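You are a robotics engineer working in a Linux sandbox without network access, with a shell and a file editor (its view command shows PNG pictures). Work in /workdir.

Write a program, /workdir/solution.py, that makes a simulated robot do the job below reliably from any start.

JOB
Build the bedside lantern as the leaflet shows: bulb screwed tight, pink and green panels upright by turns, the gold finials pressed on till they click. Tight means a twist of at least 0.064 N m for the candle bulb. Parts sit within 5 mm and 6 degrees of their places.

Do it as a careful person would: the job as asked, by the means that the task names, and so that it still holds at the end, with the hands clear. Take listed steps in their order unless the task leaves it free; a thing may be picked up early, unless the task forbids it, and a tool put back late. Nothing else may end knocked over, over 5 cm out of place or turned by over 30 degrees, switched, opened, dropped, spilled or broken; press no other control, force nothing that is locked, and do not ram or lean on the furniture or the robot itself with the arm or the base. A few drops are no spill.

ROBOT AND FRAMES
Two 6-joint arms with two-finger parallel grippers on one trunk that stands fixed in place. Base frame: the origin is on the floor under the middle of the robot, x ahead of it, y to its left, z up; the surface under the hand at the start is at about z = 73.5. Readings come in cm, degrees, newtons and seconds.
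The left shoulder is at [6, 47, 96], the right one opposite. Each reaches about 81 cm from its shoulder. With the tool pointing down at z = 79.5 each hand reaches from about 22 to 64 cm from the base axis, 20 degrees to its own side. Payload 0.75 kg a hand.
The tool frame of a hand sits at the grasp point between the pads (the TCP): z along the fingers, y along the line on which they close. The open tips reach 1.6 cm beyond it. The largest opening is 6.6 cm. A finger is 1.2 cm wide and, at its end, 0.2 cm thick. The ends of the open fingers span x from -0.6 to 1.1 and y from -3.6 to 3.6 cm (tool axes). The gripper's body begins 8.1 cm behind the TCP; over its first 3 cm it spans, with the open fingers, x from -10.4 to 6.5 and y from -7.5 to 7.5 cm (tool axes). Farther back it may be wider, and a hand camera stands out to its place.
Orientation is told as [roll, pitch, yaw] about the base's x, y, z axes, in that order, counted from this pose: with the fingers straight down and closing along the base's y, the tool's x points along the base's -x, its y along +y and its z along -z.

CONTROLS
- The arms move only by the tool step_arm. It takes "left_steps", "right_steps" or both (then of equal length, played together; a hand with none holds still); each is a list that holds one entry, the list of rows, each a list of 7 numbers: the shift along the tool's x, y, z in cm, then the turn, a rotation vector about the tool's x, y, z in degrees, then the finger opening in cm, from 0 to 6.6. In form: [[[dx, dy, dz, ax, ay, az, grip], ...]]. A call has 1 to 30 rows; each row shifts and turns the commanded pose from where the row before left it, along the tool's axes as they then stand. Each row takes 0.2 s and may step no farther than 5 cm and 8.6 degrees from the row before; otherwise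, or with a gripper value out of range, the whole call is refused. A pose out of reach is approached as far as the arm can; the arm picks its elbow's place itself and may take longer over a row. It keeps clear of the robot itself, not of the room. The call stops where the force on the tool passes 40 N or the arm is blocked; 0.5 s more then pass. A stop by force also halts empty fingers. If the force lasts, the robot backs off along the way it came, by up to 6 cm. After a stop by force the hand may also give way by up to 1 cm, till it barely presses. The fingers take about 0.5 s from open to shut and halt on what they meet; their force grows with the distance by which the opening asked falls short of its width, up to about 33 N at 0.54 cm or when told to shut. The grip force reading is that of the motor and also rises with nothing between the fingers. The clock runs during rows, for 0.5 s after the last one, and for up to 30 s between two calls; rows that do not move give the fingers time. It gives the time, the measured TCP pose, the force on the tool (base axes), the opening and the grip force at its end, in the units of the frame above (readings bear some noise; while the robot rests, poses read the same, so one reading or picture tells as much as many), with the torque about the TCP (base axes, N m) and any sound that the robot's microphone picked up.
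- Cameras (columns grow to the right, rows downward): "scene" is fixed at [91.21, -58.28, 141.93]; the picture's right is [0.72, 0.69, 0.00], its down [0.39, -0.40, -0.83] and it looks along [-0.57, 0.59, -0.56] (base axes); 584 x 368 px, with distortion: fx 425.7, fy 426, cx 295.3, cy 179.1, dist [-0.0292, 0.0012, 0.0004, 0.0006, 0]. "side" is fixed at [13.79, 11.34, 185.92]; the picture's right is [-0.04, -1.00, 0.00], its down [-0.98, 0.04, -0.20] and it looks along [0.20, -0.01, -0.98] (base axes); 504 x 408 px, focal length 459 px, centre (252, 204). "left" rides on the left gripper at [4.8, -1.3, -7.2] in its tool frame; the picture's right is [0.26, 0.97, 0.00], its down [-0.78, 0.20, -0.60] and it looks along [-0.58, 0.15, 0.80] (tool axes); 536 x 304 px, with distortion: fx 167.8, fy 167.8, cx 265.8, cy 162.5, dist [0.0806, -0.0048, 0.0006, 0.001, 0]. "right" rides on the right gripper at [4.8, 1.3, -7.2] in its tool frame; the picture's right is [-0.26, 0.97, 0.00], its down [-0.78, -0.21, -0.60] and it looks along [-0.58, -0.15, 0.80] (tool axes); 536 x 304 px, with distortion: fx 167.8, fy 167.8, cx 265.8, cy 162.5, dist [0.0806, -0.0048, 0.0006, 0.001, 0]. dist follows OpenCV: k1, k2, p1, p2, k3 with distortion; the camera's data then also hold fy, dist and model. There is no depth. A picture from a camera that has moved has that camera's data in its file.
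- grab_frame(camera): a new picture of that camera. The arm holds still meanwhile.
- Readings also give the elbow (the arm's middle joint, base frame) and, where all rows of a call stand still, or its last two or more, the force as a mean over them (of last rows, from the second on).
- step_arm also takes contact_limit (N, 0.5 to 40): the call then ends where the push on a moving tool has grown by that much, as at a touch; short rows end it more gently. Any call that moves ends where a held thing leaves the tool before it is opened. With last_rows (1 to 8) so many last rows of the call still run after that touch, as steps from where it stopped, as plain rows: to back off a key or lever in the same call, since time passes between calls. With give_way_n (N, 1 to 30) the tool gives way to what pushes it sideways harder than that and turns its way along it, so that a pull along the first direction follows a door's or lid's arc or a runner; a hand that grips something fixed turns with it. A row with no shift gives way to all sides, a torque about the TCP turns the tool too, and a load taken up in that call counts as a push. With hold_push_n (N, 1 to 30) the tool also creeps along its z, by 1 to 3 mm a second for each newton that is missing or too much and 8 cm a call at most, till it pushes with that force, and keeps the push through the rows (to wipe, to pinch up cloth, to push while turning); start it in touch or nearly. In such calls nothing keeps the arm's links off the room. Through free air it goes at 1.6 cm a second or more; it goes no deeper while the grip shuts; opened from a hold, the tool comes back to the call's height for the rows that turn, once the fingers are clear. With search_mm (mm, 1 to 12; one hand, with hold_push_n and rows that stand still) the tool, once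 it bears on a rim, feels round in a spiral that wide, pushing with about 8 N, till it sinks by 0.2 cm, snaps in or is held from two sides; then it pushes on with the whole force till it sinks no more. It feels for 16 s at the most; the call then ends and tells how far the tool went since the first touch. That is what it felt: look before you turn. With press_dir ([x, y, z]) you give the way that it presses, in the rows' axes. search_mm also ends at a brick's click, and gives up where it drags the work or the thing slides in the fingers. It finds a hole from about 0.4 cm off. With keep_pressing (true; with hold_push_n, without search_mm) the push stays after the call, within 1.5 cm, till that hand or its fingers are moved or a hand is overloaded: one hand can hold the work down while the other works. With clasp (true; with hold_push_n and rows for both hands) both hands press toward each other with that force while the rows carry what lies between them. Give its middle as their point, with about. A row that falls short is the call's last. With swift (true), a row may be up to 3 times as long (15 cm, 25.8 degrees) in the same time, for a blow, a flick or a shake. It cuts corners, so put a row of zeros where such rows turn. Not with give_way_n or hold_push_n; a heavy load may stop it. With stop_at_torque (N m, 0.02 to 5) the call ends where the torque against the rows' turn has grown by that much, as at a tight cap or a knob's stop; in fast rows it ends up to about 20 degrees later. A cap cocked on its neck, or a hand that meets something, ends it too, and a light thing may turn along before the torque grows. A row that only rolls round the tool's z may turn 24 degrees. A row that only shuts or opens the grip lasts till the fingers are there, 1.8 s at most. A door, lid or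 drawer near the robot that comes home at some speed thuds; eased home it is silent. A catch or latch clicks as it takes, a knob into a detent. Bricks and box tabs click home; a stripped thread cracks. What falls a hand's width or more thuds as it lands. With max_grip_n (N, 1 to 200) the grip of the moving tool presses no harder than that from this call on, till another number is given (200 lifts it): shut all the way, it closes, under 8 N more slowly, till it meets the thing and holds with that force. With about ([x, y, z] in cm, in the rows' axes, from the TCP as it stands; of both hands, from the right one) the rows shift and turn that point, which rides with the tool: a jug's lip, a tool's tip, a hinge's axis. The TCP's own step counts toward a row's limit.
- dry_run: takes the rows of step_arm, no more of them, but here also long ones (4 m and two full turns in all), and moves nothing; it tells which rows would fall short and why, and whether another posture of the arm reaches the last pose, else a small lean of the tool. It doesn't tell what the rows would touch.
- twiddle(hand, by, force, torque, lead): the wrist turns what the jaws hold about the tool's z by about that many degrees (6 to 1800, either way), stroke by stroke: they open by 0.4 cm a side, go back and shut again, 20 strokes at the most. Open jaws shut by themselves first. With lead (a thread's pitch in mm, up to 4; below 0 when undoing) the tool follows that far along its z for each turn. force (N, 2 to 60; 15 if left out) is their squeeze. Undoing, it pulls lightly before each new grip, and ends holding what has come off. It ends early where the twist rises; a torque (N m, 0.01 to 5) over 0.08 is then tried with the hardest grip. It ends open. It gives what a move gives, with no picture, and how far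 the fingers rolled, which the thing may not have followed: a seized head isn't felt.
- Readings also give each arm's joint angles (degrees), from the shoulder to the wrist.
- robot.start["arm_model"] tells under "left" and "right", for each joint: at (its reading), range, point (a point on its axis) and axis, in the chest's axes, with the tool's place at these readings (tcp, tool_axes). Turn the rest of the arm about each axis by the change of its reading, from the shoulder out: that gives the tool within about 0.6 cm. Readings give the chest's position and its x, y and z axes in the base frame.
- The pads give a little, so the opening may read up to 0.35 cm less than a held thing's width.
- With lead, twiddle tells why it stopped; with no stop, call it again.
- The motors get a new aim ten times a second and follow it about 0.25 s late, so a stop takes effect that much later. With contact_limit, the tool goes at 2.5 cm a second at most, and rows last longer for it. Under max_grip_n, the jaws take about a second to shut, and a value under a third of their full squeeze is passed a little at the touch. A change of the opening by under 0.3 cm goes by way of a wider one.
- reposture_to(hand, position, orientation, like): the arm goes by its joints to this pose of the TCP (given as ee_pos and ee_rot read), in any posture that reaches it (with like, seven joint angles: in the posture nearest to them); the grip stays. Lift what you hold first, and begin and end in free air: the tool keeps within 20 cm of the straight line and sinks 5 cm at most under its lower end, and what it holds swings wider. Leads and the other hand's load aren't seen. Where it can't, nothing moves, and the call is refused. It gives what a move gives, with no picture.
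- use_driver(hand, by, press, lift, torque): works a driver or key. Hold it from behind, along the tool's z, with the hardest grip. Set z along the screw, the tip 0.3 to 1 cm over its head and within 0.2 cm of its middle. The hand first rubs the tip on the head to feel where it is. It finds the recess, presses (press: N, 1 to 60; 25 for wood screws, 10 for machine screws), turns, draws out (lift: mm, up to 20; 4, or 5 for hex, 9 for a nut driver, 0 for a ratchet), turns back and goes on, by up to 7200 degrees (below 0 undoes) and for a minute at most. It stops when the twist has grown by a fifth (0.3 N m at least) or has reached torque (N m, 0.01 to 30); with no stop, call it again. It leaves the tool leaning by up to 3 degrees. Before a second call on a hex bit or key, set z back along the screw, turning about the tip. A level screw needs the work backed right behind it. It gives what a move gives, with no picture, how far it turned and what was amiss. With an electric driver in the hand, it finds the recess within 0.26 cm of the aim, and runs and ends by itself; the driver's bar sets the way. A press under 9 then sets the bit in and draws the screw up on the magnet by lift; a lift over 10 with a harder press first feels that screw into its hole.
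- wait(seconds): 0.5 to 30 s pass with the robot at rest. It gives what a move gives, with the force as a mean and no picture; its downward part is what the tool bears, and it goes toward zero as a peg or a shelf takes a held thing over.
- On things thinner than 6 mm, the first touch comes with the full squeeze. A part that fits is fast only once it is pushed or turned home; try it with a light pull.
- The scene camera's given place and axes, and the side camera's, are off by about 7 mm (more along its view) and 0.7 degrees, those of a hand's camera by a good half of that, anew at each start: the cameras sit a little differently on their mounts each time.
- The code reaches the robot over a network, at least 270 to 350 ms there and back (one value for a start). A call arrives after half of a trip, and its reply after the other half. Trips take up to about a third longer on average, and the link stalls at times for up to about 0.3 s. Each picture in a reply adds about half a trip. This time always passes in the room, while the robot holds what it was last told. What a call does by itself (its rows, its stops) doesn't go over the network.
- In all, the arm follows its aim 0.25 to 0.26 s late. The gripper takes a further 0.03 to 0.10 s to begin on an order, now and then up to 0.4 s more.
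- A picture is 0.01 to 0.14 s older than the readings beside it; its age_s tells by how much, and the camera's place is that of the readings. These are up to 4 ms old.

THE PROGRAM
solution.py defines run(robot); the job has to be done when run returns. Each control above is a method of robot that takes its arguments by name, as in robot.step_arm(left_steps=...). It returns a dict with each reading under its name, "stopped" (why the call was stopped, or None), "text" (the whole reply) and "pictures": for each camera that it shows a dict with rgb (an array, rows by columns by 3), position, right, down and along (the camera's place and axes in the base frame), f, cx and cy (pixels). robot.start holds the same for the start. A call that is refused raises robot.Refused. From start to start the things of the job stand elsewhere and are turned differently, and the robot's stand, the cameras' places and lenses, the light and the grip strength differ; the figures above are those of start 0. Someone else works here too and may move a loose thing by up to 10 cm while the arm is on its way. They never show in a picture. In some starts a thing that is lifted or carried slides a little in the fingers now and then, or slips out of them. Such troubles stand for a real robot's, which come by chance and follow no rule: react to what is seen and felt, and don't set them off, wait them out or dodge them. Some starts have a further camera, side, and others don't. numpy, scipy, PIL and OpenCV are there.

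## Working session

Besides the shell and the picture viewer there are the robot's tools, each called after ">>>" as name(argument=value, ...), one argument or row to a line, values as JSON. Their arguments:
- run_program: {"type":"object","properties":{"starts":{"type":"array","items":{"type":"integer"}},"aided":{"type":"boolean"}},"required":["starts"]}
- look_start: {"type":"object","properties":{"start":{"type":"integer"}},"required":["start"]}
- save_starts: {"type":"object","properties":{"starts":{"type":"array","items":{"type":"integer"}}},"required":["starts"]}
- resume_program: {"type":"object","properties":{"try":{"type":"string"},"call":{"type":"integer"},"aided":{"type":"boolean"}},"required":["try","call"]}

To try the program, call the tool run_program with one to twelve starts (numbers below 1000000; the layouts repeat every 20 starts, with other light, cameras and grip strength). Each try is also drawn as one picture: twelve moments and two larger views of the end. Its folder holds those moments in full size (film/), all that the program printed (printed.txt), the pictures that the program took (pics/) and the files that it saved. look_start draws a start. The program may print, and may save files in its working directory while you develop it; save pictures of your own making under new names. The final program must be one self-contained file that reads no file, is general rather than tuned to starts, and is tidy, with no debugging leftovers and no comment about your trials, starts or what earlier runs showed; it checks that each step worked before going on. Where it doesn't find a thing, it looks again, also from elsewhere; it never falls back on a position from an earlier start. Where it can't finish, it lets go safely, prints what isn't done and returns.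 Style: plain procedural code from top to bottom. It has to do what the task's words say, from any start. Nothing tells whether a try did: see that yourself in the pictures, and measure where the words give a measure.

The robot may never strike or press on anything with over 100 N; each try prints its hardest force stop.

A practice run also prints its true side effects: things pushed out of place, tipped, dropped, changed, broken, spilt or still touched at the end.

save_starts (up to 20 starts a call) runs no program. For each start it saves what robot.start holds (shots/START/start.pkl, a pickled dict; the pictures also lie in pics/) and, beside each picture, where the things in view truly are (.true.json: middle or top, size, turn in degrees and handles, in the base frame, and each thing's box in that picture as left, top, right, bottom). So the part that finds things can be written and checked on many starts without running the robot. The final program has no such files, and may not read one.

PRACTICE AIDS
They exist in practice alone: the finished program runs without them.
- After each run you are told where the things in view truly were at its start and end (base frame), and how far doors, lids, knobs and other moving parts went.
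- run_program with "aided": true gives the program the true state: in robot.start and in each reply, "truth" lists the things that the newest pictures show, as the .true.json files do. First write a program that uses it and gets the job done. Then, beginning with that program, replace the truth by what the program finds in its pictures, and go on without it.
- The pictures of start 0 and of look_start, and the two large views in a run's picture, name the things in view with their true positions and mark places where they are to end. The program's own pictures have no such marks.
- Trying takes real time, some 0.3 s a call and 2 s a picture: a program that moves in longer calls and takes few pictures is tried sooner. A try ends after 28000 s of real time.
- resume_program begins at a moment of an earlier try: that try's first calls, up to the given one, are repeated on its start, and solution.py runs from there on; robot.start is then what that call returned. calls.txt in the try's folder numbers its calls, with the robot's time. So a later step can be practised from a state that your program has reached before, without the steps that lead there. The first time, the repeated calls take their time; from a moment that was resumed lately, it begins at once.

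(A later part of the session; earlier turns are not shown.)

>>> run_program(
  starts=[40,41,43,47,48,50,52,58],
)

```text
start 40: the program ran to its end; ended at 1722 s after 1056 calls; force stops 0; side effects: none; picture: runs/013_start40/film.png
truly, at the start (base frame, cm): lantern base middle [39.0, 9.4, 77.1], turned -89.0 degrees; lantern post middle [46.7, 24.5, 82.4], turned -89.0 degrees; plum blossom panel middle [46.0, 36.7, 81.2], turned -89.0 degrees; lantern post middle [43.6, 29.5, 82.4], turned -89.0 degrees; bamboo panel middle [38.0, 36.6, 81.2], turned -89.0 degrees; lantern post middle [39.9, 24.4, 82.4], turned -89.0 degrees; plum blossom panel middle [30.0, 36.4, 81.2], turned -89.0 degrees; lantern post middle [36.8, 29.3, 82.4], turned -89.0 degrees; bamboo panel middle [45.8, 45.2, 81.2], turned -89.0 degrees; lantern post middle [33.1, 24.3, 82.4], turned -89.0 degrees; plum blossom panel middle [37.8, 45.0, 81.2], turned -89.0 degrees; lantern post middle [30.0, 29.2, 82.4], turned -89.0 degrees; bamboo panel middle [29.8, 44.9, 81.2], turned -89.0 degrees; lantern crown middle [40.0, -14.7, 76.4], turned 7.0 degrees; gold finial middle [31.7, -26.3, 75.6], turned -89.0 degrees; gold finial middle [37.2, -26.2, 75.6], turned -89.0 degrees
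truly, at the end (base frame, cm): lantern base middle [37.4, 10.2, 77.1], turned -97.0 degrees; lantern post middle [43.8, 5.5, 84.4], turned -109.0 degrees; plum blossom panel middle [47.8, 36.5, 81.2], turned -89.0 degrees; lantern post middle [44.7, 13.4, 84.4], turned -97.0 degrees; bamboo panel middle [38.0, 36.5, 81.2], turned -89.0 degrees; lantern post middle [31.0, 15.0, 84.4], turned -107.0 degrees; plum blossom panel middle [40.1, 3.8, 83.2], turned 23.0 degrees; lantern post middle [30.0, 7.1, 84.4], turned -108.0 degrees; bamboo panel middle [45.9, 45.2, 81.2], turned -89.0 degrees; lantern post middle [36.5, 2.3, 84.4], turned -104.0 degrees; plum blossom panel middle [41.6, 15.8, 83.2], turned -36.0 degrees; lantern post middle [38.3, 18.2, 84.4], turned -92.0 degrees; bamboo panel middle [29.9, 44.9, 81.2], turned -89.0 degrees; lantern crown middle [40.0, -14.7, 76.4], turned 7.0 degrees; gold finial middle [31.7, -26.3, 75.6], turned -89.0 degrees; gold finial middle [37.2, -26.2, 75.6], turned -89.0 degrees
Trouble: the pink 2 doesn't go into its place.
Trouble: the pink 2 doesn't go into its place.
Trouble: the pink 2 doesn't go into its place.
Trouble: the pink 2 doesn't go into its place.
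Trouble: the pink 2 doesn't go into its place.
Trouble: the pink 2 doesn't go into its place.
Trouble: the pink 2 doesn't go into its place.
Trouble: the pink 2 doesn't go into its place.
While setting a part down: the pink 2 doesn't go into its place.
Not done: pink, green, crown, finial.

start 41: the program ran to its end; ended at 2198 s after 1126 calls; force stops 0; side effects: la knob0 is still touched; picture: runs/013_start41/film.png
truly, at the start (base frame, cm): lantern base middle [38.7, 5.2, 77.1], turned -90.0 degrees; lantern post middle [46.7, 20.2, 82.4], turned -90.0 degrees; plum blossom panel middle [46.2, 32.4, 81.2], turned -90.0 degrees; lantern post middle [43.7, 25.2, 82.4], turned -90.0 degrees; bamboo panel middle [38.2, 32.4, 81.2], turned -90.0 degrees; lantern post middle [39.9, 20.2, 82.4], turned -90.0 degrees; plum blossom panel middle [30.2, 32.4, 81.2], turned -90.0 degrees; lantern post middle [36.9, 25.2, 82.4], turned -90.0 degrees; bamboo panel middle [46.1, 40.9, 81.2], turned -90.0 degrees; lantern post middle [33.1, 20.2, 82.4], turned -90.0 degrees; plum blossom panel middle [38.1, 40.9, 81.2], turned -90.0 degrees; lantern post middle [30.1, 25.2, 82.4], turned -90.0 degrees; bamboo panel middle [30.1, 40.9, 81.2], turned -90.0 degrees; lantern crown middle [37.8, -17.3, 76.4], turned -90.0 degrees; gold finial middle [32.8, -31.0, 75.6], turned -54.0 degrees; gold finial middle [36.4, -30.3, 75.6], turned -90.0 degrees
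truly, at the end (base frame, cm): lantern base middle [38.4, 6.8, 77.1], turned -118.0 degrees; lantern post middle [42.9, 13.6, 85.6], turned -95.0 degrees; plum blossom panel middle [38.2, 14.1, 83.2], turned 2.0 degrees; lantern post middle [35.0, -0.3, 84.5], turned -141.0 degrees; bamboo panel middle [38.8, -0.2, 83.3], turned -178.0 degrees; lantern post middle [34.6, 13.5, 86.4], turned -106.0 degrees; plum blossom panel middle [44.5, 3.6, 83.2], turned 62.0 degrees; lantern post middle [46.9, 6.8, 85.0], turned -104.0 degrees; bamboo panel middle [32.3, 10.0, 83.2], turned -118.0 degrees; lantern post middle [43.1, -0.2, 85.2], turned -112.0 degrees; plum blossom panel middle [32.5, 3.0, 83.2], turned -58.0 degrees; lantern post middle [30.9, 6.4, 86.4], turned -104.0 degrees; bamboo panel middle [44.1, 10.3, 83.2], turned -58.0 degrees; lantern crown middle [39.6, 6.5, 93.5], turned -179.0 degrees; gold finial middle [41.0, 11.1, 104.4], turned 103.0 degrees; gold finial middle [35.5, 13.4, 94.5], turned 110.0 degrees
Trouble: the green 3 doesn't go into its place.
Trouble: the green 3 isn't where it was.
Trouble: the crown isn't where it was.
Trouble: the crown isn't to be seen.
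Trouble: the crown isn't to be seen.
Trouble: the crown isn't to be seen.
Trouble: the base wasn't found.
Trouble: the base wasn't found.
le "solution.py", line 266, in pose_of
    return locate(name)[0]
           ~~~~~~^^^^^^
  File "solution.py", line 256, in locate
    thing = things[name]
            ~~~~~~^^^^^^
KeyError: 'crown'

start 43: the program ran to its end; ended at 231 s after 100 calls; force stops 0; side effects: none; picture: runs/013_start43/film.png
truly, at the start (base frame, cm): lantern base middle [37.5, 0.0, 77.1], turned -90.0 degrees; lantern post middle [45.5, 15.0, 82.4], turned -90.0 degrees; plum blossom panel middle [45.0, 27.2, 81.2], turned -90.0 degrees; lantern post middle [42.5, 20.0, 82.4], turned -90.0 degrees; bamboo panel middle [37.0, 27.2, 81.2], turned -90.0 degrees; lantern post middle [38.7, 15.0, 82.4], turned -90.0 degrees; plum blossom panel middle [29.0, 27.2, 81.2], turned -90.0 degrees; lantern post middle [35.7, 20.0, 82.4], turned -90.0 degrees; bamboo panel middle [45.0, 35.7, 81.2], turned -90.0 degrees; lantern post middle [31.9, 15.0, 82.4], turned -90.0 degrees; plum blossom panel middle [37.0, 35.7, 81.2], turned -90.0 degrees; lantern post middle [28.9, 20.0, 82.4], turned -90.0 degrees; bamboo panel middle [29.0, 35.7, 81.2], turned -90.0 degrees; lantern crown middle [36.5, -22.5, 76.4], turned -90.0 degrees; gold finial middle [29.5, -35.5, 75.6], turned -90.0 degrees; gold finial middle [35.0, -35.5, 75.6], turned -90.0 degrees
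truly, at the end (base frame, cm): lantern base middle [37.7, 0.8, 77.1], turned -139.0 degrees; lantern post middle [45.5, 15.0, 82.4], turned -90.0 degrees; plum blossom panel middle [45.0, 27.2, 81.2], turned -90.0 degrees; lantern post middle [42.5, 20.0, 82.4], turned -90.0 degrees; bamboo panel middle [37.0, 27.2, 81.2], turned -90.0 degrees; lantern post middle [38.7, 15.0, 82.4], turned -90.0 degrees; plum blossom panel middle [29.0, 27.2, 81.2], turned -90.0 degrees; lantern post middle [35.7, 20.0, 82.4], turned -90.0 degrees; bamboo panel middle [45.0, 35.7, 81.2], turned -90.0 degrees; lantern post middle [31.9, 15.0, 82.4], turned -90.0 degrees; plum blossom panel middle [37.0, 35.7, 81.2], turned -90.0 degrees; lantern post middle [28.9, 20.0, 82.4], turned -90.0 degrees; bamboo panel middle [29.0, 35.7, 81.2], turned -90.0 degrees; lantern crown middle [36.5, -22.5, 76.4], turned -90.0 degrees; gold finial middle [29.5, -35.5, 75.6], turned -90.0 degrees; gold finial middle [35.0, -35.5, 75.6], turned -90.0 degrees
Trouble: the base isn't where it was.
t, pose in itertools.islice(group, 2 * wanted + 4):
                        ~~~~~~~~~~~~~~~~^^^^^^^^^^^^^^^^^^^^^^^
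ValueError: Indices for islice() must be None or an integer: 0 <= x <= sys.maxsize.

start 47: the program ran to its end; ended at 1550 s after 911 calls; force stops 0; side effects: none; picture: runs/013_start47/film.png
truly, at the start (base frame, cm): lantern base middle [37.9, -0.7, 77.1], turned -91.0 degrees; lantern post middle [46.0, 14.2, 82.4], turned -91.0 degrees; plum blossom panel middle [45.7, 26.4, 81.2], turned -91.0 degrees; lantern post middle [43.1, 19.2, 82.4], turned -91.0 degrees; bamboo panel middle [37.7, 26.5, 81.2], turned -91.0 degrees; lantern post middle [39.2, 14.3, 82.4], turned -91.0 degrees; plum blossom panel middle [29.7, 26.6, 81.2], turned -91.0 degrees; lantern post middle [36.3, 19.3, 82.4], turned -91.0 degrees; bamboo panel middle [45.7, 34.9, 81.2], turned -91.0 degrees; lantern post middle [32.4, 14.3, 82.4], turned -91.0 degrees; plum blossom panel middle [37.7, 35.0, 81.2], turned -91.0 degrees; lantern post middle [29.5, 19.4, 82.4], turned -91.0 degrees; bamboo panel middle [29.7, 35.1, 81.2], turned -91.0 degrees; lantern crown middle [36.6, -23.2, 76.4], turned -91.0 degrees; gold finial middle [29.5, -36.1, 75.6], turned -91.0 degrees; gold finial middle [35.0, -36.2, 75.6], turned -91.0 degrees
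truly, at the end (base frame, cm): lantern base middle [36.3, -1.8, 77.1], turned -123.0 degrees; lantern post middle [32.7, 5.4, 84.4], turned -111.0 degrees; plum blossom panel middle [30.1, -4.9, 83.2], turned -63.0 degrees; lantern post middle [31.9, -8.5, 84.4], turned -114.0 degrees; bamboo panel middle [35.9, -8.7, 83.2], turned 176.0 degrees; lantern post middle [28.3, -1.3, 84.4], turned -112.0 degrees; plum blossom panel middle [42.1, -5.6, 83.2], turned -123.0 degrees; lantern post middle [44.3, -2.3, 84.4], turned -99.0 degrees; bamboo panel middle [42.5, 1.3, 83.2], turned -63.0 degrees; lantern post middle [39.9, -8.9, 84.4], turned -92.0 degrees; plum blossom panel middle [36.7, 5.4, 83.2], turned -3.0 degrees; lantern post middle [40.7, 4.9, 84.4], turned -78.0 degrees; bamboo panel middle [30.5, 2.0, 83.2], turned -123.0 degrees; lantern crown middle [36.3, -1.8, 92.2], turned -63.0 degrees; gold finial middle [40.0, -8.9, 92.6], turned -79.0 degrees; gold finial middle [44.3, -2.3, 92.6], turned -115.0 degrees
Trouble: the finial 5 isn't where it was.
Trouble: the fingers missed the finial 5.
Trouble: the fingers missed the finial 5.
Trouble: the fingers missed the finial 5.
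Trouble: the fingers missed the finial 5.
Trouble: the fingers missed the finial 5.
Trouble: the fingers missed the finial 5.
Trouble: there is no way to bring the finial 5 to its place.
Not done: finial.

start 48: the program ran to its end; ended at 1854 s after 1036 calls; force stops 0; side effects: none; picture: runs/013_start48/film.png
truly, at the start (base frame, cm): lantern base middle [48.9, -4.9, 77.1], turned -4.0 degrees; lantern post middle [52.0, 10.6, 82.4], turned -90.0 degrees; plum blossom panel middle [51.5, 22.8, 81.2], turned -90.0 degrees; lantern post middle [49.0, 15.6, 82.4], turned -90.0 degrees; bamboo panel middle [43.5, 22.8, 81.2], turned -90.0 degrees; lantern post middle [45.2, 10.6, 82.4], turned -90.0 degrees; plum blossom panel middle [35.5, 22.8, 81.2], turned -90.0 degrees; lantern post middle [42.2, 15.6, 82.4], turned -90.0 degrees; bamboo panel middle [51.5, 31.3, 81.2], turned -90.0 degrees; lantern post middle [38.4, 10.6, 82.4], turned -90.0 degrees; plum blossom panel middle [43.5, 31.3, 81.2], turned -90.0 degrees; lantern post middle [35.4, 15.6, 82.4], turned -90.0 degrees; bamboo panel middle [35.5, 31.3, 81.2], turned -90.0 degrees; lantern crown middle [42.9, -26.9, 76.4], turned -90.0 degrees; gold finial middle [35.9, -39.9, 75.6], turned -90.0 degrees; gold finial middle [45.1, -42.3, 75.6], turned 148.0 degrees
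truly, at the end (base frame, cm): lantern base middle [43.0, -4.9, 77.1], turned -20.0 degrees; lantern post middle [41.7, 3.0, 84.4], turned -76.0 degrees; plum blossom panel middle [36.2, -6.1, 83.2], turned -80.0 degrees; lantern post middle [36.9, -10.0, 84.4], turned -118.0 degrees; bamboo panel middle [43.4, 22.8, 81.2], turned -90.0 degrees; lantern post middle [49.2, 0.2, 84.4], turned -83.0 degrees; plum blossom panel middle [47.5, -10.2, 83.2], turned -140.0 degrees; lantern post middle [35.5, -2.2, 84.4], turned -121.0 degrees; bamboo panel middle [51.4, 31.3, 81.2], turned -90.0 degrees; lantern post middle [44.4, -12.8, 84.4], turned -115.0 degrees; plum blossom panel middle [31.7, 12.3, 75.1], turned -110.0 degrees; lantern post middle [50.5, -7.7, 84.4], turned -172.0 degrees; bamboo panel middle [35.4, 31.3, 81.2], turned -90.0 degrees; lantern crown middle [42.9, -26.9, 76.4], turned -90.0 degrees; gold finial middle [35.9, -39.9, 75.6], turned -90.0 degrees; gold finial middle [45.1, -42.3, 75.6], turned 148.0 degrees
Trouble: the pink 1 doesn't go into its place.
Trouble: a pink doesn't sit as it should.
Trouble: the pink 1 isn't where it was.
Trouble: no pink could be put in its place.
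Trouble: no pink could be put in its place.
Trouble: no pink could be put in its place.
Trouble: no pink could be put in its place.
Trouble: no pink could be put in its place.
Not done: pink, green, crown, finial.

start 50: the program ran to its end; ended at 1141 s after 685 calls; force stops 0; side effects: none; picture: runs/013_start50/film.png
truly, at the start (base frame, cm): lantern base middle [37.5, 10.0, 77.1], turned -90.0 degrees; lantern post middle [45.5, 25.0, 82.4], turned -90.0 degrees; plum blossom panel middle [45.0, 37.2, 81.2], turned -90.0 degrees; lantern post middle [42.5, 30.0, 82.4], turned -90.0 degrees; bamboo panel middle [37.0, 37.2, 81.2], turned -90.0 degrees; lantern post middle [38.7, 25.0, 82.4], turned -90.0 degrees; plum blossom panel middle [29.0, 37.2, 81.2], turned -90.0 degrees; lantern post middle [35.7, 30.0, 82.4], turned -90.0 degrees; bamboo panel middle [45.0, 45.7, 81.2], turned -90.0 degrees; lantern post middle [31.9, 25.0, 82.4], turned -90.0 degrees; plum blossom panel middle [37.0, 45.7, 81.2], turned -90.0 degrees; lantern post middle [28.9, 30.0, 82.4], turned -90.0 degrees; bamboo panel middle [29.0, 45.7, 81.2], turned -90.0 degrees; lantern crown middle [36.5, -12.5, 76.4], turned -90.0 degrees; gold finial middle [29.5, -25.5, 75.6], turned -90.0 degrees; gold finial middle [38.9, -27.1, 75.6], turned -40.0 degrees
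truly, at the end (base frame, cm): lantern base middle [36.5, 11.3, 77.1], turned -90.0 degrees; lantern post middle [43.4, 15.3, 84.4], turned -103.0 degrees; plum blossom panel middle [39.9, 5.3, 83.2], turned 30.0 degrees; lantern post middle [36.4, 3.3, 84.4], turned -118.0 degrees; bamboo panel middle [43.4, 11.3, 83.2], turned -90.0 degrees; lantern post middle [36.5, 19.3, 84.4], turned -100.0 degrees; plum blossom panel middle [40.0, 17.3, 83.2], turned -30.0 degrees; lantern post middle [43.4, 7.3, 84.4], turned -105.0 degrees; bamboo panel middle [33.0, 17.3, 83.2], turned 30.0 degrees; lantern post middle [29.5, 7.4, 84.4], turned -100.0 degrees; plum blossom panel middle [29.5, 11.4, 83.2], turned -90.0 degrees; lantern post middle [29.6, 15.3, 84.4], turned -106.0 degrees; bamboo panel middle [33.0, 5.4, 83.2], turned -30.0 degrees; lantern crown middle [36.5, 11.3, 92.2], turned -90.0 degrees; gold finial middle [29.5, 15.3, 92.6], turned 83.0 degrees; gold finial middle [36.5, 19.3, 92.6], turned 130.0 degrees
Trouble: there is no way to bring the finial 4 to its place.
Trouble: there is no way to bring the finial 4 to its place.
Trouble: there is no way to bring the finial 4 to its place.
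Trouble: there is no way to bring the finial 4 to its place.
Trouble: there is no way to bring the finial 4 to its place.
Trouble: there is no way to bring the finial 4 to its place.
Trouble: there is no way to bring the finial 4 to its place.
Trouble: there is no way to bring the finial 4 to its place.
Not done: finial.

start 52: the program ran to its end; ended at 707 s after 434 calls; force stops 0; side effects: la panel2 is still touched; picture: runs/013_start52/film.png
truly, at the start (base frame, cm): lantern base middle [38.0, 5.3, 77.1], turned -90.0 degrees; lantern post middle [46.1, 20.3, 82.4], turned -90.0 degrees; plum blossom panel middle [45.7, 32.5, 81.2], turned -90.0 degrees; lantern post middle [43.1, 25.3, 82.4], turned -90.0 degrees; bamboo panel middle [37.7, 32.5, 81.2], turned -90.0 degrees; lantern post middle [39.3, 20.3, 82.4], turned -90.0 degrees; plum blossom panel middle [29.7, 32.6, 81.2], turned -90.0 degrees; lantern post middle [36.3, 25.3, 82.4], turned -90.0 degrees; bamboo panel middle [45.7, 41.0, 81.2], turned -90.0 degrees; lantern post middle [32.5, 20.3, 82.4], turned -90.0 degrees; plum blossom panel middle [37.7, 41.0, 81.2], turned -90.0 degrees; lantern post middle [29.5, 25.4, 82.4], turned -90.0 degrees; bamboo panel middle [29.7, 41.1, 81.2], turned -90.0 degrees; lantern crown middle [45.1, -18.6, 76.4], turned 5.0 degrees; gold finial middle [30.3, -26.5, 75.6], turned -49.0 degrees; gold finial middle [33.0, -30.7, 75.6], turned -5.0 degrees
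truly, at the end (base frame, cm): lantern base middle [36.4, 7.1, 77.1], turned -100.0 degrees; lantern post middle [37.7, 15.0, 84.4], turned -112.0 degrees; plum blossom panel middle [45.7, 32.5, 81.2], turned -90.0 degrees; lantern post middle [43.8, 9.9, 84.4], turned -109.0 degrees; bamboo panel middle [37.7, 32.5, 81.2], turned -90.0 degrees; lantern post middle [30.2, 12.2, 84.4], turned -92.0 degrees; plum blossom panel middle [32.8, 44.1, 105.6], turned -7.0 degrees; lantern post middle [34.8, -0.7, 84.5], turned -111.0 degrees; bamboo panel middle [45.7, 41.0, 81.2], turned -90.0 degrees; lantern post middle [42.5, 2.0, 84.4], turned -98.0 degrees; plum blossom panel middle [37.7, 41.0, 81.2], turned -90.0 degrees; lantern post middle [28.9, 4.3, 84.4], turned -110.0 degrees; bamboo panel middle [29.7, 41.1, 81.2], turned -90.0 degrees; lantern crown middle [45.1, -18.6, 76.4], turned 5.0 degrees; gold finial middle [30.3, -26.5, 75.6], turned -49.0 degrees; gold finial middle [33.0, -30.6, 75.6], turned -5.0 degrees
Trouble: the fingers missed the bulb.
Trouble: the pink 2 doesn't go into its place.
t, pose in itertools.islice(group, 2 * wanted + 4):
                        ~~~~~~~~~~~~~~~~^^^^^^^^^^^^^^^^^^^^^^^
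ValueError: Indices for islice() must be None or an integer: 0 <= x <= sys.maxsize.

start 58: the program ran to its end; ended at 1836 s after 1033 calls; force stops 0; side effects: none; picture: runs/013_start58/film.png
truly, at the start (base frame, cm): lantern base middle [39.6, -0.1, 77.1], turned 84.0 degrees; lantern post middle [45.5, 15.0, 82.4], turned -90.0 degrees; plum blossom panel middle [45.0, 27.2, 81.2], turned -90.0 degrees; lantern post middle [42.5, 20.0, 82.4], turned -90.0 degrees; bamboo panel middle [37.0, 27.2, 81.2], turned -90.0 degrees; lantern post middle [38.7, 15.0, 82.4], turned -90.0 degrees; plum blossom panel middle [29.0, 27.2, 81.2], turned -90.0 degrees; lantern post middle [35.7, 20.0, 82.4], turned -90.0 degrees; bamboo panel middle [45.0, 35.7, 81.2], turned -90.0 degrees; lantern post middle [31.9, 15.0, 82.4], turned -90.0 degrees; plum blossom panel middle [37.0, 35.7, 81.2], turned -90.0 degrees; lantern post middle [28.9, 20.0, 82.4], turned -90.0 degrees; bamboo panel middle [29.0, 35.7, 81.2], turned -90.0 degrees; lantern crown middle [36.5, -22.5, 76.4], turned -90.0 degrees; gold finial middle [29.5, -35.5, 75.6], turned -90.0 degrees; gold finial middle [35.0, -35.5, 75.6], turned -90.0 degrees
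truly, at the end (base frame, cm): lantern base middle [37.2, -0.6, 77.1], turned 72.0 degrees; lantern post middle [42.6, -6.5, 84.4], turned -76.0 degrees; plum blossom panel middle [44.0, 24.1, 75.8], turned -90.0 degrees; lantern post middle [45.0, 1.1, 84.4], turned -157.0 degrees; bamboo panel middle [36.4, 27.2, 81.2], turned -90.0 degrees; lantern post middle [29.4, -2.3, 84.4], turned -119.0 degrees; plum blossom panel middle [38.6, -7.3, 83.2], turned -167.0 degrees; lantern post middle [39.6, 7.1, 84.4], turned -100.0 degrees; bamboo panel middle [45.0, 35.7, 81.2], turned -90.0 degrees; lantern post middle [34.8, -8.2, 84.4], turned -100.0 degrees; plum blossom panel middle [42.3, 4.1, 83.2], turned -47.0 degrees; lantern post middle [31.8, 5.4, 84.4], turned -97.0 degrees; bamboo panel middle [29.0, 36.1, 81.2], turned -91.0 degrees; lantern crown middle [36.5, -22.5, 76.4], turned -90.0 degrees; gold finial middle [29.5, -35.5, 75.6], turned -90.0 degrees; gold finial middle [35.0, -35.5, 75.6], turned -90.0 degrees
Trouble: the pink 2 doesn't go into its place.
Trouble: the pink 2 isn't where it was.
Trouble: no pink could be put in its place.
Trouble: no pink could be put in its place.
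Trouble: no pink could be put in its place.
Trouble: no pink could be put in its place.
Trouble: the green 3 doesn't go into its place.
Trouble: the green 3 doesn't go into its place.
Not done: green, crown, finial.
```

```bash
cd /workdir; cat ov.py; cat ov2.py; cat zf.py; sed -n 1,200p runs/013_start50/notes.txt | cut -c1-190 | grep -v "find\|paper" | head -150
```

```text
from dev import *
# usage: ov.py run start:i,i,i start:i ...   (overlay crops)
r=int(sys.argv[1]); ims=[];lab=[]; box=(130,0,406,200); k=2; n=3
for a in sys.argv[2:]:
    if a=='full': box=None; k=1; continue
    if a=='full2': box=None; k=2; n=2; continue
    if a[0]=='r': r=int(a[1:]); continue
    s,I=a.split(':'); L=rlog(r,int(s))
    for i in map(int,I.split(',')):
        i=min(j for j in shots(L) if j>=i); cam,p=jump(L,i); ims.append(overlay(p,cam+' camera',k,box)); lab.append(f'{s}:{i}')
sheet(ims,n,'v/a.png',lab)
from dev import *
# usage: ov2.py run size start:i,i ...  zoom on the held/named thing (name via n=...)
r=int(sys.argv[1]); size=float(sys.argv[2]); ims=[];lab=[]; name=None; z=1
for a in sys.argv[3:]:
    if a[:2]=='n=': name=a[2:].replace('_',' ') or None; continue
    if a[:2]=='z=': z=float(a[2:]); continue
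    s,I=a.split(':'); L=rlog(r,int(s))
    for i in map(int,I.split(',')):
        i=min(j for j in shots(L) if j>=i); cam,p=jump(L,i); n=name or arms[cam]['held']
        at=apply(pose_of(n),[0,0,z]) if n in things else apply(pose_of(cam),[0,0,1])
        ims.append(zoom(p,cam+' camera',at,size,300,upv=pose_of(cam)[:3,0])); lab.append(f'{s}:{i}')
sheet(ims,min(5,len(ims)),'v/a.png',lab)
from dev import *
# zf.py run kind size z start:i,i ... : zoom on the nearest thing of a kind, poses as logged, with the current shapes
r=int(sys.argv[1]); kind=sys.argv[2]; size=float(sys.argv[3]); z=float(sys.argv[4]); ims=[];lab=[]; dots=True; px=300; n=5
for a in sys.argv[5:]:
    if a=='nodots': dots=False; continue
    if a[:3]=='px=': px=int(a[3:]); n=1600//px; continue
    s,I=a.split(':'); L=rlog(r,int(s))
    for i in map(int,I.split(',')):
        i=min(j for j in shots(L) if j>=i); cam,p=jump(L,i)
        name=min([b for b in bodies() if b.startswith(kind)],key=lambda b:length(pose_of(b)[:3,3]-pose_of(cam)[:3,3]))
        ims.append(zoom(p,cam+' camera',apply(pose_of(name),[0,0,z]),size,px,upv=pose_of(cam)[:3,0],dots=dots)); lab.append(f'{s}:{i}')
sheet(ims,min(n,len(ims)),'v/a.png',lab)
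[31 47s] missing []
[31 47s] CHECKPOINT
[31 47s] plan 0.05 left bulb  15.00
[33 80s] inspect bulb 19/0.95
[35 83s] inspect bulb 31/0.84
[37 86s] inspect bulb 28/0.78
[37 86s] at bulb [0.02 0.09 0.07]
[38 88s] opening 3.33
[40 90s] inspect bulb 26/0.69
[40 90s] again bulb 0.61 0.72 [-0.06  0.02  0.22  0.11 -0.17 -0.08]
[40 90s] held [-0.14 -0.04  0.02  0.04 -0.01 -0.03]
[45 99s] inspect bulb 3/0.97 bulb 26/0.65 base 77/0.99 base 69/1.00
[48 103s] inspect bulb 7/0.82 bulb 40/0.46 base 77/0.97 base 74/0.92
[51 106s] inspect bulb 13/0.78 bulb 43/0.57 base 73/0.98 base 65/0.94
[51 106s] hover [-0.08  0.09  1.73] 0.13 [-0.16 -0.03  0.1   0.16  0.23 -0.07]
[52 109s] lower 0.80 [-0.09  0.03  0.67] [-1.1  0.7  2.9]
[53 111s] lower 0.20 [-0.01 -0.05  0.17] [ 0.2 -1.7  2.5]
[54 112s] lower -0.20 [-0.04 -0.08 -0.12] [ 0.3 -0.4  5.6]
[57 114s] inspect bulb 9/0.82 bulb 28/0.79 base 68/0.97 base 64/0.93
[60 118s] inspect bulb 15/0.94 bulb 14/0.81 base 71/0.95 base 65/0.97
[60 118s] placed bulb [ 0.03 -0.01 -0.12] 0.20
[60 118s] sits [('bulb', array([ 0.01, -0.03, -0.12]), np.float64(0.19938814692929357))]
[60 118s] CHECKPOINT
[62 124s] inspect bulb 15/1.00
[64 127s] inspect bulb 29/0.97
[66 129s] inspect bulb 33/0.91
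[66 129s] at bulb [ 0.09 -0.1   0.04]
[67 131s] opening 3.31
[69 139s] stroke -240.00 [-0.1, -0.13, -0.02] [-1.   0.2  8.1] 3.33
[74 150s] inspect bulb 15/0.77 bulb 33/0.93 base 69/0.94 base 49/0.98
[74 150s] bulb [ 0.01  0.   -0.31] 0.89 [37.35  9.92] 29.86
[76 155s] opening 3.25
[78 163s] stroke -239.55 [-0.16, -0.13, -0.02] [-2.2  0.9  7.8] 3.21
[83 174s] inspect bulb 14/0.64 bulb 33/0.94 base 68/0.95 base 48/1.00
[83 174s] bulb [ 0.01  0.01 -0.52] 1.08 [37.32  9.97] 29.87
[85 178s] opening 3.33
[87 189s] stroke -239.31 [-0.15, 0.04, 0.02] [-1.8  1.  -0.3] 3.30
[92 200s] inspect bulb 11/0.76 bulb 30/0.92 base 67/0.96 base 62/0.98
[92 200s] bulb [ 0.02  0.01 -0.71] 1.14 [36.92 10.34] 29.23
[94 204s] opening 3.28
[96 216s] stroke -239.76 [0.15, 0.04, 0.02] [ 5.  -4.2  3. ] 3.30
[101 227s] inspect bulb 11/0.76 bulb 31/1.00 base 66/0.92 base 61/1.00
[101 227s] bulb [ 0.02  0.01 -0.9 ] 1.22 [36.79 10.68] 29.51
[103 232s] opening 3.26
[105 239s] step_arm ['stopped in row 16 (left hand): the torque grew by the amount asked; the commanded pose is now the measured one']
[106 240s] stroke -118.31 [-0.13, -0.17, -0.13] [ 4.9 -6.6 -0.2] 3.24
[110 246s] inspect bulb 10/0.85 bulb 31/0.97 base 59/0.92 base 62/0.98
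[110 246s] bulb [ 0.02  0.01 -1.  ] 1.22 [36.31 11.22] 30.05
[112 250s] opening 3.29
[114 252s] step_arm ['stopped in row 3 (left hand): the torque grew by the amount asked; the commanded pose is now the measured one']
[115 254s] stroke -9.10 [-0.19, -0.17, -0.11] [ 5.7 -7.8  0.4] 3.33
[119 257s] inspect bulb 11/0.76 bulb 34/0.91 base 58/0.93 base 61/0.98
[119 257s] bulb [ 0.02  0.01 -1.02] 1.30 [36.3  11.25] 30.08
[120 261s] CHECKPOINT
[120 261s] plan 0.15 left post 1  0.00
[122 265s] inspect post 1 10/0.81
[124 268s] inspect post 1 33/0.81
[126 270s] inspect post 1 43/0.81
[126 270s] at post 1 [ 0.14 -0.03 -0.03]
[127 272s] opening 1.34
[129 274s] inspect post 1 44/0.78
[129 274s] again post 1 0.69 0.69 [ 0.03 -0.   -0.05  0.08  0.09 -0.01]
[129 274s] held [ 0.02 -0.01 -0.01  0.05  0.58 -0.  ]
[133 281s] inspect post 1 26/1.00 post 1 49/0.49 base 67/0.98 base 39/1.00
[133 281s] again post 1 0.62 0.59 [-0.07  0.02  0.04  0.12 -0.29 -0.05]
[136 285s] inspect post 1 21/0.96 post 1 46/0.70 base 64/0.95 base 51/1.00
[136 285s] again post 1 0.77 0.78 [-0.01  0.    0.09 -0.02 -0.56 -0.03]
[139 288s] inspect post 1 18/0.95 post 1 43/0.75 base 64/0.99 base 49/1.00
[139 288s] hover [0.02 0.13 2.57] 0.18 [-0.02  0.01  0.04  0.04 -0.25 -0.02]
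[140 291s] lower 1.60 [-0.01 -0.08  1.64] [-0.8  0.4  2.3]
[141 292s] lower 1.00 [-0.   -0.09  0.92] [-0.5  0.8  2.7]
[142 294s] lower -0.20 [ 0.16 -0.14 -0.01] [ 6.3 -7.  11.2]
[145 296s] inspect post 1 14/0.99 post 1 44/0.92 base 64/0.98 base 46/1.00
[148 299s] inspect post 1 26/0.99 post 1 11/0.91 base 65/1.00 base 52/1.00
[148 299s] placed post 1 [ 0.02 -0.01 -0.01] 0.33
[148 299s] CHECKPOINT
[148 299s] plan 0.11 left post 2  0.00
[150 303s] inspect post 2 10/0.85
[152 306s] inspect post 2 37/0.91
[154 308s] inspect post 2 51/0.87
[154 308s] at post 2 [0.08 0.02 0.02]
[155 310s] opening 1.36
[157 312s] inspect post 2 49/0.80
[157 312s] held [ 0.07 -0.   -0.01  0.37  0.43 -0.01]
[161 319s] inspect post 2 33/1.00 post 2 49/0.59 base 63/0.97 base 48/1.00
[161 319s] again post 2 0.72 0.71 [-0.03  0.01 -0.05  0.   -0.33 -0.06]
[164 323s] inspect post 2 14/0.95 post 2 43/0.93 base 62/0.96 base 65/0.98
[167 326s] inspect post 2 9/0.99 post 2 41/0.90 base 62/0.96 base 70/0.97
[167 326s] hover [-0.09  0.03  2.58] 0.18 [ 0.05  0.01 -0.03  0.23 -0.17 -0.04]
[168 329s] lower 1.60 [-0.05 -0.08  1.43] [ 1.2 -1.2  2.5]
[169 330s] lower 1.00 [-0.05 -0.07  0.93] [ 1.2 -1.5  3. ]
[170 332s] lower -0.20 [-0.01 -0.09 -0.01] [-1.1  1.4  6.3]
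[173 333s] inspect post 2 3/1.00 post 2 44/0.95 base 60/0.95 base 69/0.94
[176 337s] inspect post 2 16/0.96 post 2 14/0.91 base 61/0.96 base 64/1.00
[176 337s] placed post 2 [-0.    0.02  0.06] 0.25
[176 337s] CHECKPOINT
[176 337s] plan 0.11 left post 3  0.00
[178 341s] inspect post 3 11/0.86
[180 344s] inspect post 3 37/0.91
[182 346s] inspect post 3 50/0.89
```

View /workdir/runs/013_start50/film.png

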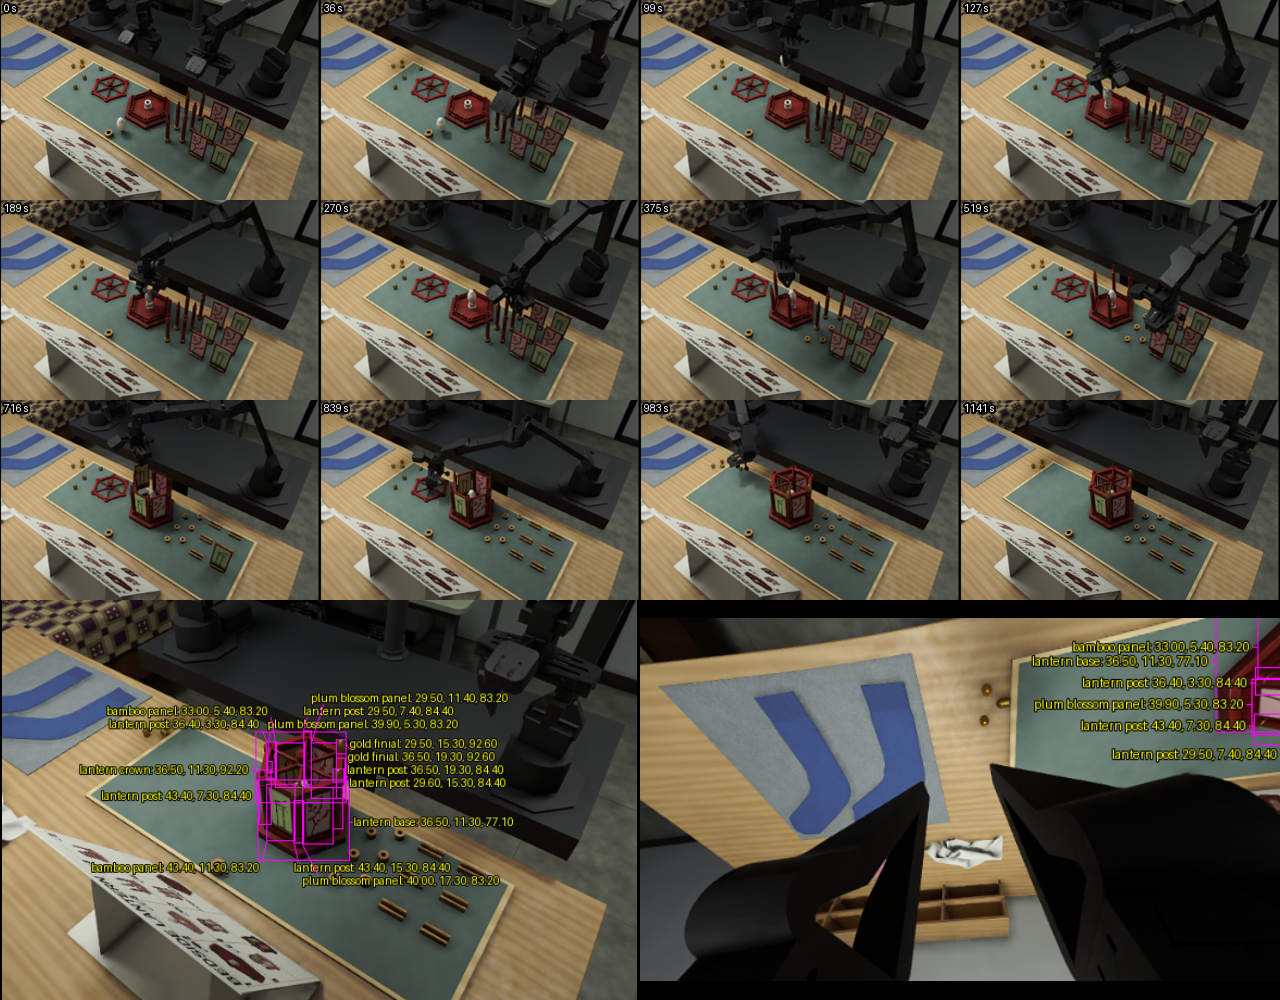

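```bash
cd /workdir && grep -h cpu runs/013*/notes.txt; grep -v "find\|paper\|inspect\|CHECK\|opening\| at \|held\|again" runs/013_start50/notes.txt | awk -F'[][ ]' '$2>305' | cut -c1-150 | sed 's/array//g; s/np.float64//g' | head -150
```

```text
[1056 1722s] cpu 186.41
[1126 2197s] cpu 1690.02
[100 230s] cpu 33.38
[911 1550s] cpu 176.98
[1036 1854s] cpu 359.39
[685 1141s] cpu 141.16
[434 706s] cpu 69.34
[1033 1836s] cpu 429.87
[317 535s] hover [0.05 0.11 2.02] 0.07 [-0.05 -0.03 -0.01  0.5   0.02 -0.37]
[318 538s] lower 1.00 [ 0.07 -0.01  1.12] [ 1.3 -2.1  2.7]
[319 540s] lower 0.40 [0.07 0.   0.36] [ 1.6 -2.2  2.9]
[320 541s] lower -0.20 [0.06 0.05 0.06] [-0.2  0.3  6.9]
[326 546s] placed pink 1 [-0.01  0.03  0.01] 0.31
[326 546s] plan 0.74 left pink 2  0.00
[345 576s] hover [0.02 0.07 2.  ] 0.09 [-0.1   0.    0.    0.33 -0.17 -0.19]
[346 579s] lower 1.00 [-0.11  0.16  1.03] [ 1.6 -0.4  3.9]
[347 581s] lower 0.40 [0.01 0.11 0.39] [ 0.  -0.1  1.7]
[348 582s] lower -0.20 [-0.11  0.09 -0.04] [ 1.3 -1.3  6.5]
[354 587s] placed pink 2 [-0.02  0.06 -0.02] 0.57
[354 587s] plan 0.93 left pink 3  0.00
[373 617s] hover [-0.09  0.05  2.21] 0.72 [-0.06 -0.02 -0.31  0.47 -1.22 -0.77]
[374 620s] lower 1.00 [-0.17  0.14  1.03] [ 0.9 -2.2  2.6]
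[375 622s] lower 0.40 [-0.16  0.15  0.44] [ 0.3 -1.7  2.2]
[376 623s] lower -0.20 [-0.21 -0.14  0.28] [ 1.5 -1.7 15.2]
[382 628s] placed pink 3 [0.01 0.03 0.1 ] 0.08
[391 644s] missing []
[391 644s] sits [('pink 1', ([-0.  , -0.  , -0.03]), (0.19866981433081257)), ('pink 2', ([-0.07,  0.02, -0.02]), (0.2820
[391 644s] plan 0.87 left green 1  0.00
[411 677s] hover [ 0.02 -0.07  1.99] 0.26 [-0.09  0.01 -0.05  0.08 -0.19 -0.46]
[412 680s] lower 1.00 [-0.2   0.04  1.04] [ 0.6 -1.   3.1]
[413 682s] lower 0.40 [-0.14  0.12  0.41] [ 1.3 -1.7  2.9]
[414 683s] lower -0.20 [-0.15  0.08 -0.01] [ 1.9 -1.5  6.1]
[420 688s] placed green 1 [-0.01  0.1   0.09] 0.09
[420 688s] plan 0.84 left green 2  0.00
[439 719s] hover [-0.1   0.09  2.01] 0.17 [-0.05 -0.01  0.14  0.15 -0.26 -0.2 ]
[440 722s] lower 1.00 [-0.12  0.15  1.12] [ 1.6 -1.   3. ]
[441 724s] lower 0.40 [-0.09  0.14  0.53] [ 0.5 -0.8  3.3]
[442 725s] lower -0.20 [-0.05  0.11  0.01] [-0.7  2.9  6.2]
[448 730s] placed green 2 [0.01 0.04 0.23] 0.10
[448 730s] plan 0.99 left green 3  0.00
[467 762s] hover [-0.07  0.1   2.05] 0.01 [-0.07 -0.01 -0.01  0.34 -0.18 -0.21]
[468 765s] lower 1.00 [0.41 0.61 1.85] [-0.3 -2.  15.6]
[471 767s] hover [0.   0.2  2.01] 1.00 [-0.09 -0.01 -0.02  0.29 -1.35 -0.15]
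[472 770s] lower 1.00 [0.69 0.66 1.7 ] [-0.3 -3.5 16.5]
[475 772s] hover [0.22 0.13 2.02] 1.21 [-0.09 -0.01 -0.05  0.29 -2.82 -0.1 ]
[476 775s] lower 1.00 [0.63 0.48 1.77] [-2.8 -0.8 14.6]
[479 777s] hover [-0.12 -0.    2.  ] 1.03 [-0.1  -0.01 -0.09  0.29 -4.26 -0.12]
[480 780s] lower 1.00 [0.29 0.4  1.73] [-1.5 -2.1 14.4]
[483 782s] hover [0.07 0.21 2.  ] 1.31 [-0.09 -0.   -0.11  0.24 -5.75 -0.07]
[484 785s] lower 1.00 [0.42 0.48 1.72] [-3.  -1.1 14.8]
[487 787s] hover [0.01 0.29 2.13] 1.15 [-0.09  0.   -0.13  0.29 -6.98 -0.05]
[488 790s] lower 1.00 [0.24 0.52 1.75] [-0.9 -2.3 14.9]
[491 792s] hover [-0.08  0.01  2.05] 1.29 [-0.07  0.   -0.15  0.18 -8.42  0.01]
[492 795s] lower 1.00 [0.43 0.22 1.71] [-4.9  0.3 14.9]
[495 797s] hover [0.14 0.   1.99] 0.14 [-0.04  0.   -0.16  0.28 -8.91  0.15]
[496 800s] lower 1.00 [0.23 0.5  1.87] [-0.1 -2.3 17.3]
[499 802s] hover [-0.3   0.01  1.91] 0.49 [-0.02  0.   -0.18  0.31 -9.2   0.17]
[500 804s] lower 1.00 [-0.21 -0.03  1.08] [0.9 0.  2.9]
[501 806s] lower 0.40 [-0.22 -0.05  0.39] [ 2.4 -1.   3.5]
[502 808s] lower -0.20 [-0.22  0.05 -0.01] [ 2.5 -0.7  8.2]
[508 812s] placed green 3 [0.02 0.09 0.01] 0.34
[517 828s] missing []
[517 828s] sits [('green 1', ([-0.03,  0.12, -0.  ]), (0.21994270697607635)), ('green 2', ([-0.02, -0.  ,  0.21]), (0.66
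[517 828s] plan 0.58 left crown  28.00
[537 858s] hover [0.04 0.04 2.9 ] 0.19 [-0.07  0.03  0.07 -0.1  -0.11  0.09]
[538 862s] lower 1.90 [-0.04 -0.01  1.85] [ 1.3 -0.8  2.6]
[539 863s] lower 1.30 [-0.05 -0.03  1.26] [-0.1  0.1  2.7]
[540 865s] lower -0.20 [-0.03 -0.15  0.04] [ 1.6 -0.6  5.5]
[546 870s] placed crown [ 0.02 -0.01  0.03] 0.15
[555 886s] gone pink 3 12.77 0.29
[555 886s] missing ['pink 3']
[555 886s] sits [('crown', ([ 0.03, -0.01,  0.02]), (0.12053460646240985))]
[555 886s] plan 2.31 right finial 1  48.00
[573 924s] hover [-0.23  0.03  1.97] 0.51 [-0.07  0.03 -0.05 -0.06 -0.03  0.06]
[574 926s] lower 0.80 [-0.09  0.    0.74] [0.5 1.3 2.5]
[575 928s] step_arm ['heard: snap']
[575 928s] lower 0.20 [ 0.1  -0.05  0.1 ] [ -7.  -14.5   0.9]
[579 932s] placed finial 1 [0.04 0.04 0.08] 0.25
[579 932s] plan 2.10 right finial 2  48.00
[595 961s] hover [0.07 0.01 1.89] 0.36 [-0.09  0.04 -0.03 -0.01 -0.01 -0.03]
[596 964s] lower 0.80 [ 0.   -0.02  0.8 ] [ 8.7 12.6 -1.1]
[597 965s] lower 0.20 [-0.12 -0.    0.29] [1.1 2.2 2.1]
[598 967s] step_arm ['heard: snap']
[598 967s] lower -0.20 [-0.23  0.06  0.1 ] [6.3 9.4 6.6]
[602 970s] placed finial 2 [ 0.05 -0.03  0.04] 0.39
[602 970s] plan 1.62 right finial 3  40.00
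[620 1005s] hover [ 0.12 -0.04  1.91] 0.23 [-0.02  0.05 -0.05  0.07  0.19 -0.07]
[621 1008s] lower 0.80 [ 0.03 -0.02  0.85] [0.5 2.6 4.2]
[622 1010s] lower 0.20 [-0.04 -0.08  0.24] [0.6 1.8 4.3]
[623 1011s] step_arm ['heard: snap']
[623 1011s] lower -0.20 [-0.06 -0.16  0.14] [1.7 3.7 6.6]
[627 1015s] placed finial 3 [0.04 0.08 0.02] 0.34
[627 1015s] plan 12 None None  None
[627 1015s] TROUBLE there is no way to bring the finial 4 to its place
[636 1037s] missing []
[636 1037s] plan 12 None None  None
[636 1037s] TROUBLE there is no way to bring the finial 4 to its place
[644 1053s] missing []
[644 1053s] plan 12 None None  None
[644 1053s] TROUBLE there is no way to bring the finial 4 to its place
[652 1068s] missing []
[652 1068s] plan 12 None None  None
[652 1068s] TROUBLE there is no way to bring the finial 4 to its place
[660 1083s] missing []
[660 1083s] plan 12 None None  None
[660 1083s] TROUBLE there is no way to bring the finial 4 to its place
[668 1100s] missing []
[668 1100s] plan 12 None None  None
[668 1100s] TROUBLE there is no way to bring the finial 4 to its place
[676 1115s] missing []
[676 1115s] plan 12 None None  None
[676 1115s] TROUBLE there is no way to bring the finial 4 to its place
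[684 1130s] missing []
[684 1130s] plan 12 None None  None
[684 1130s] TROUBLE there is no way to bring the finial 4 to its place
[685 1141s] cpu 141.16
```

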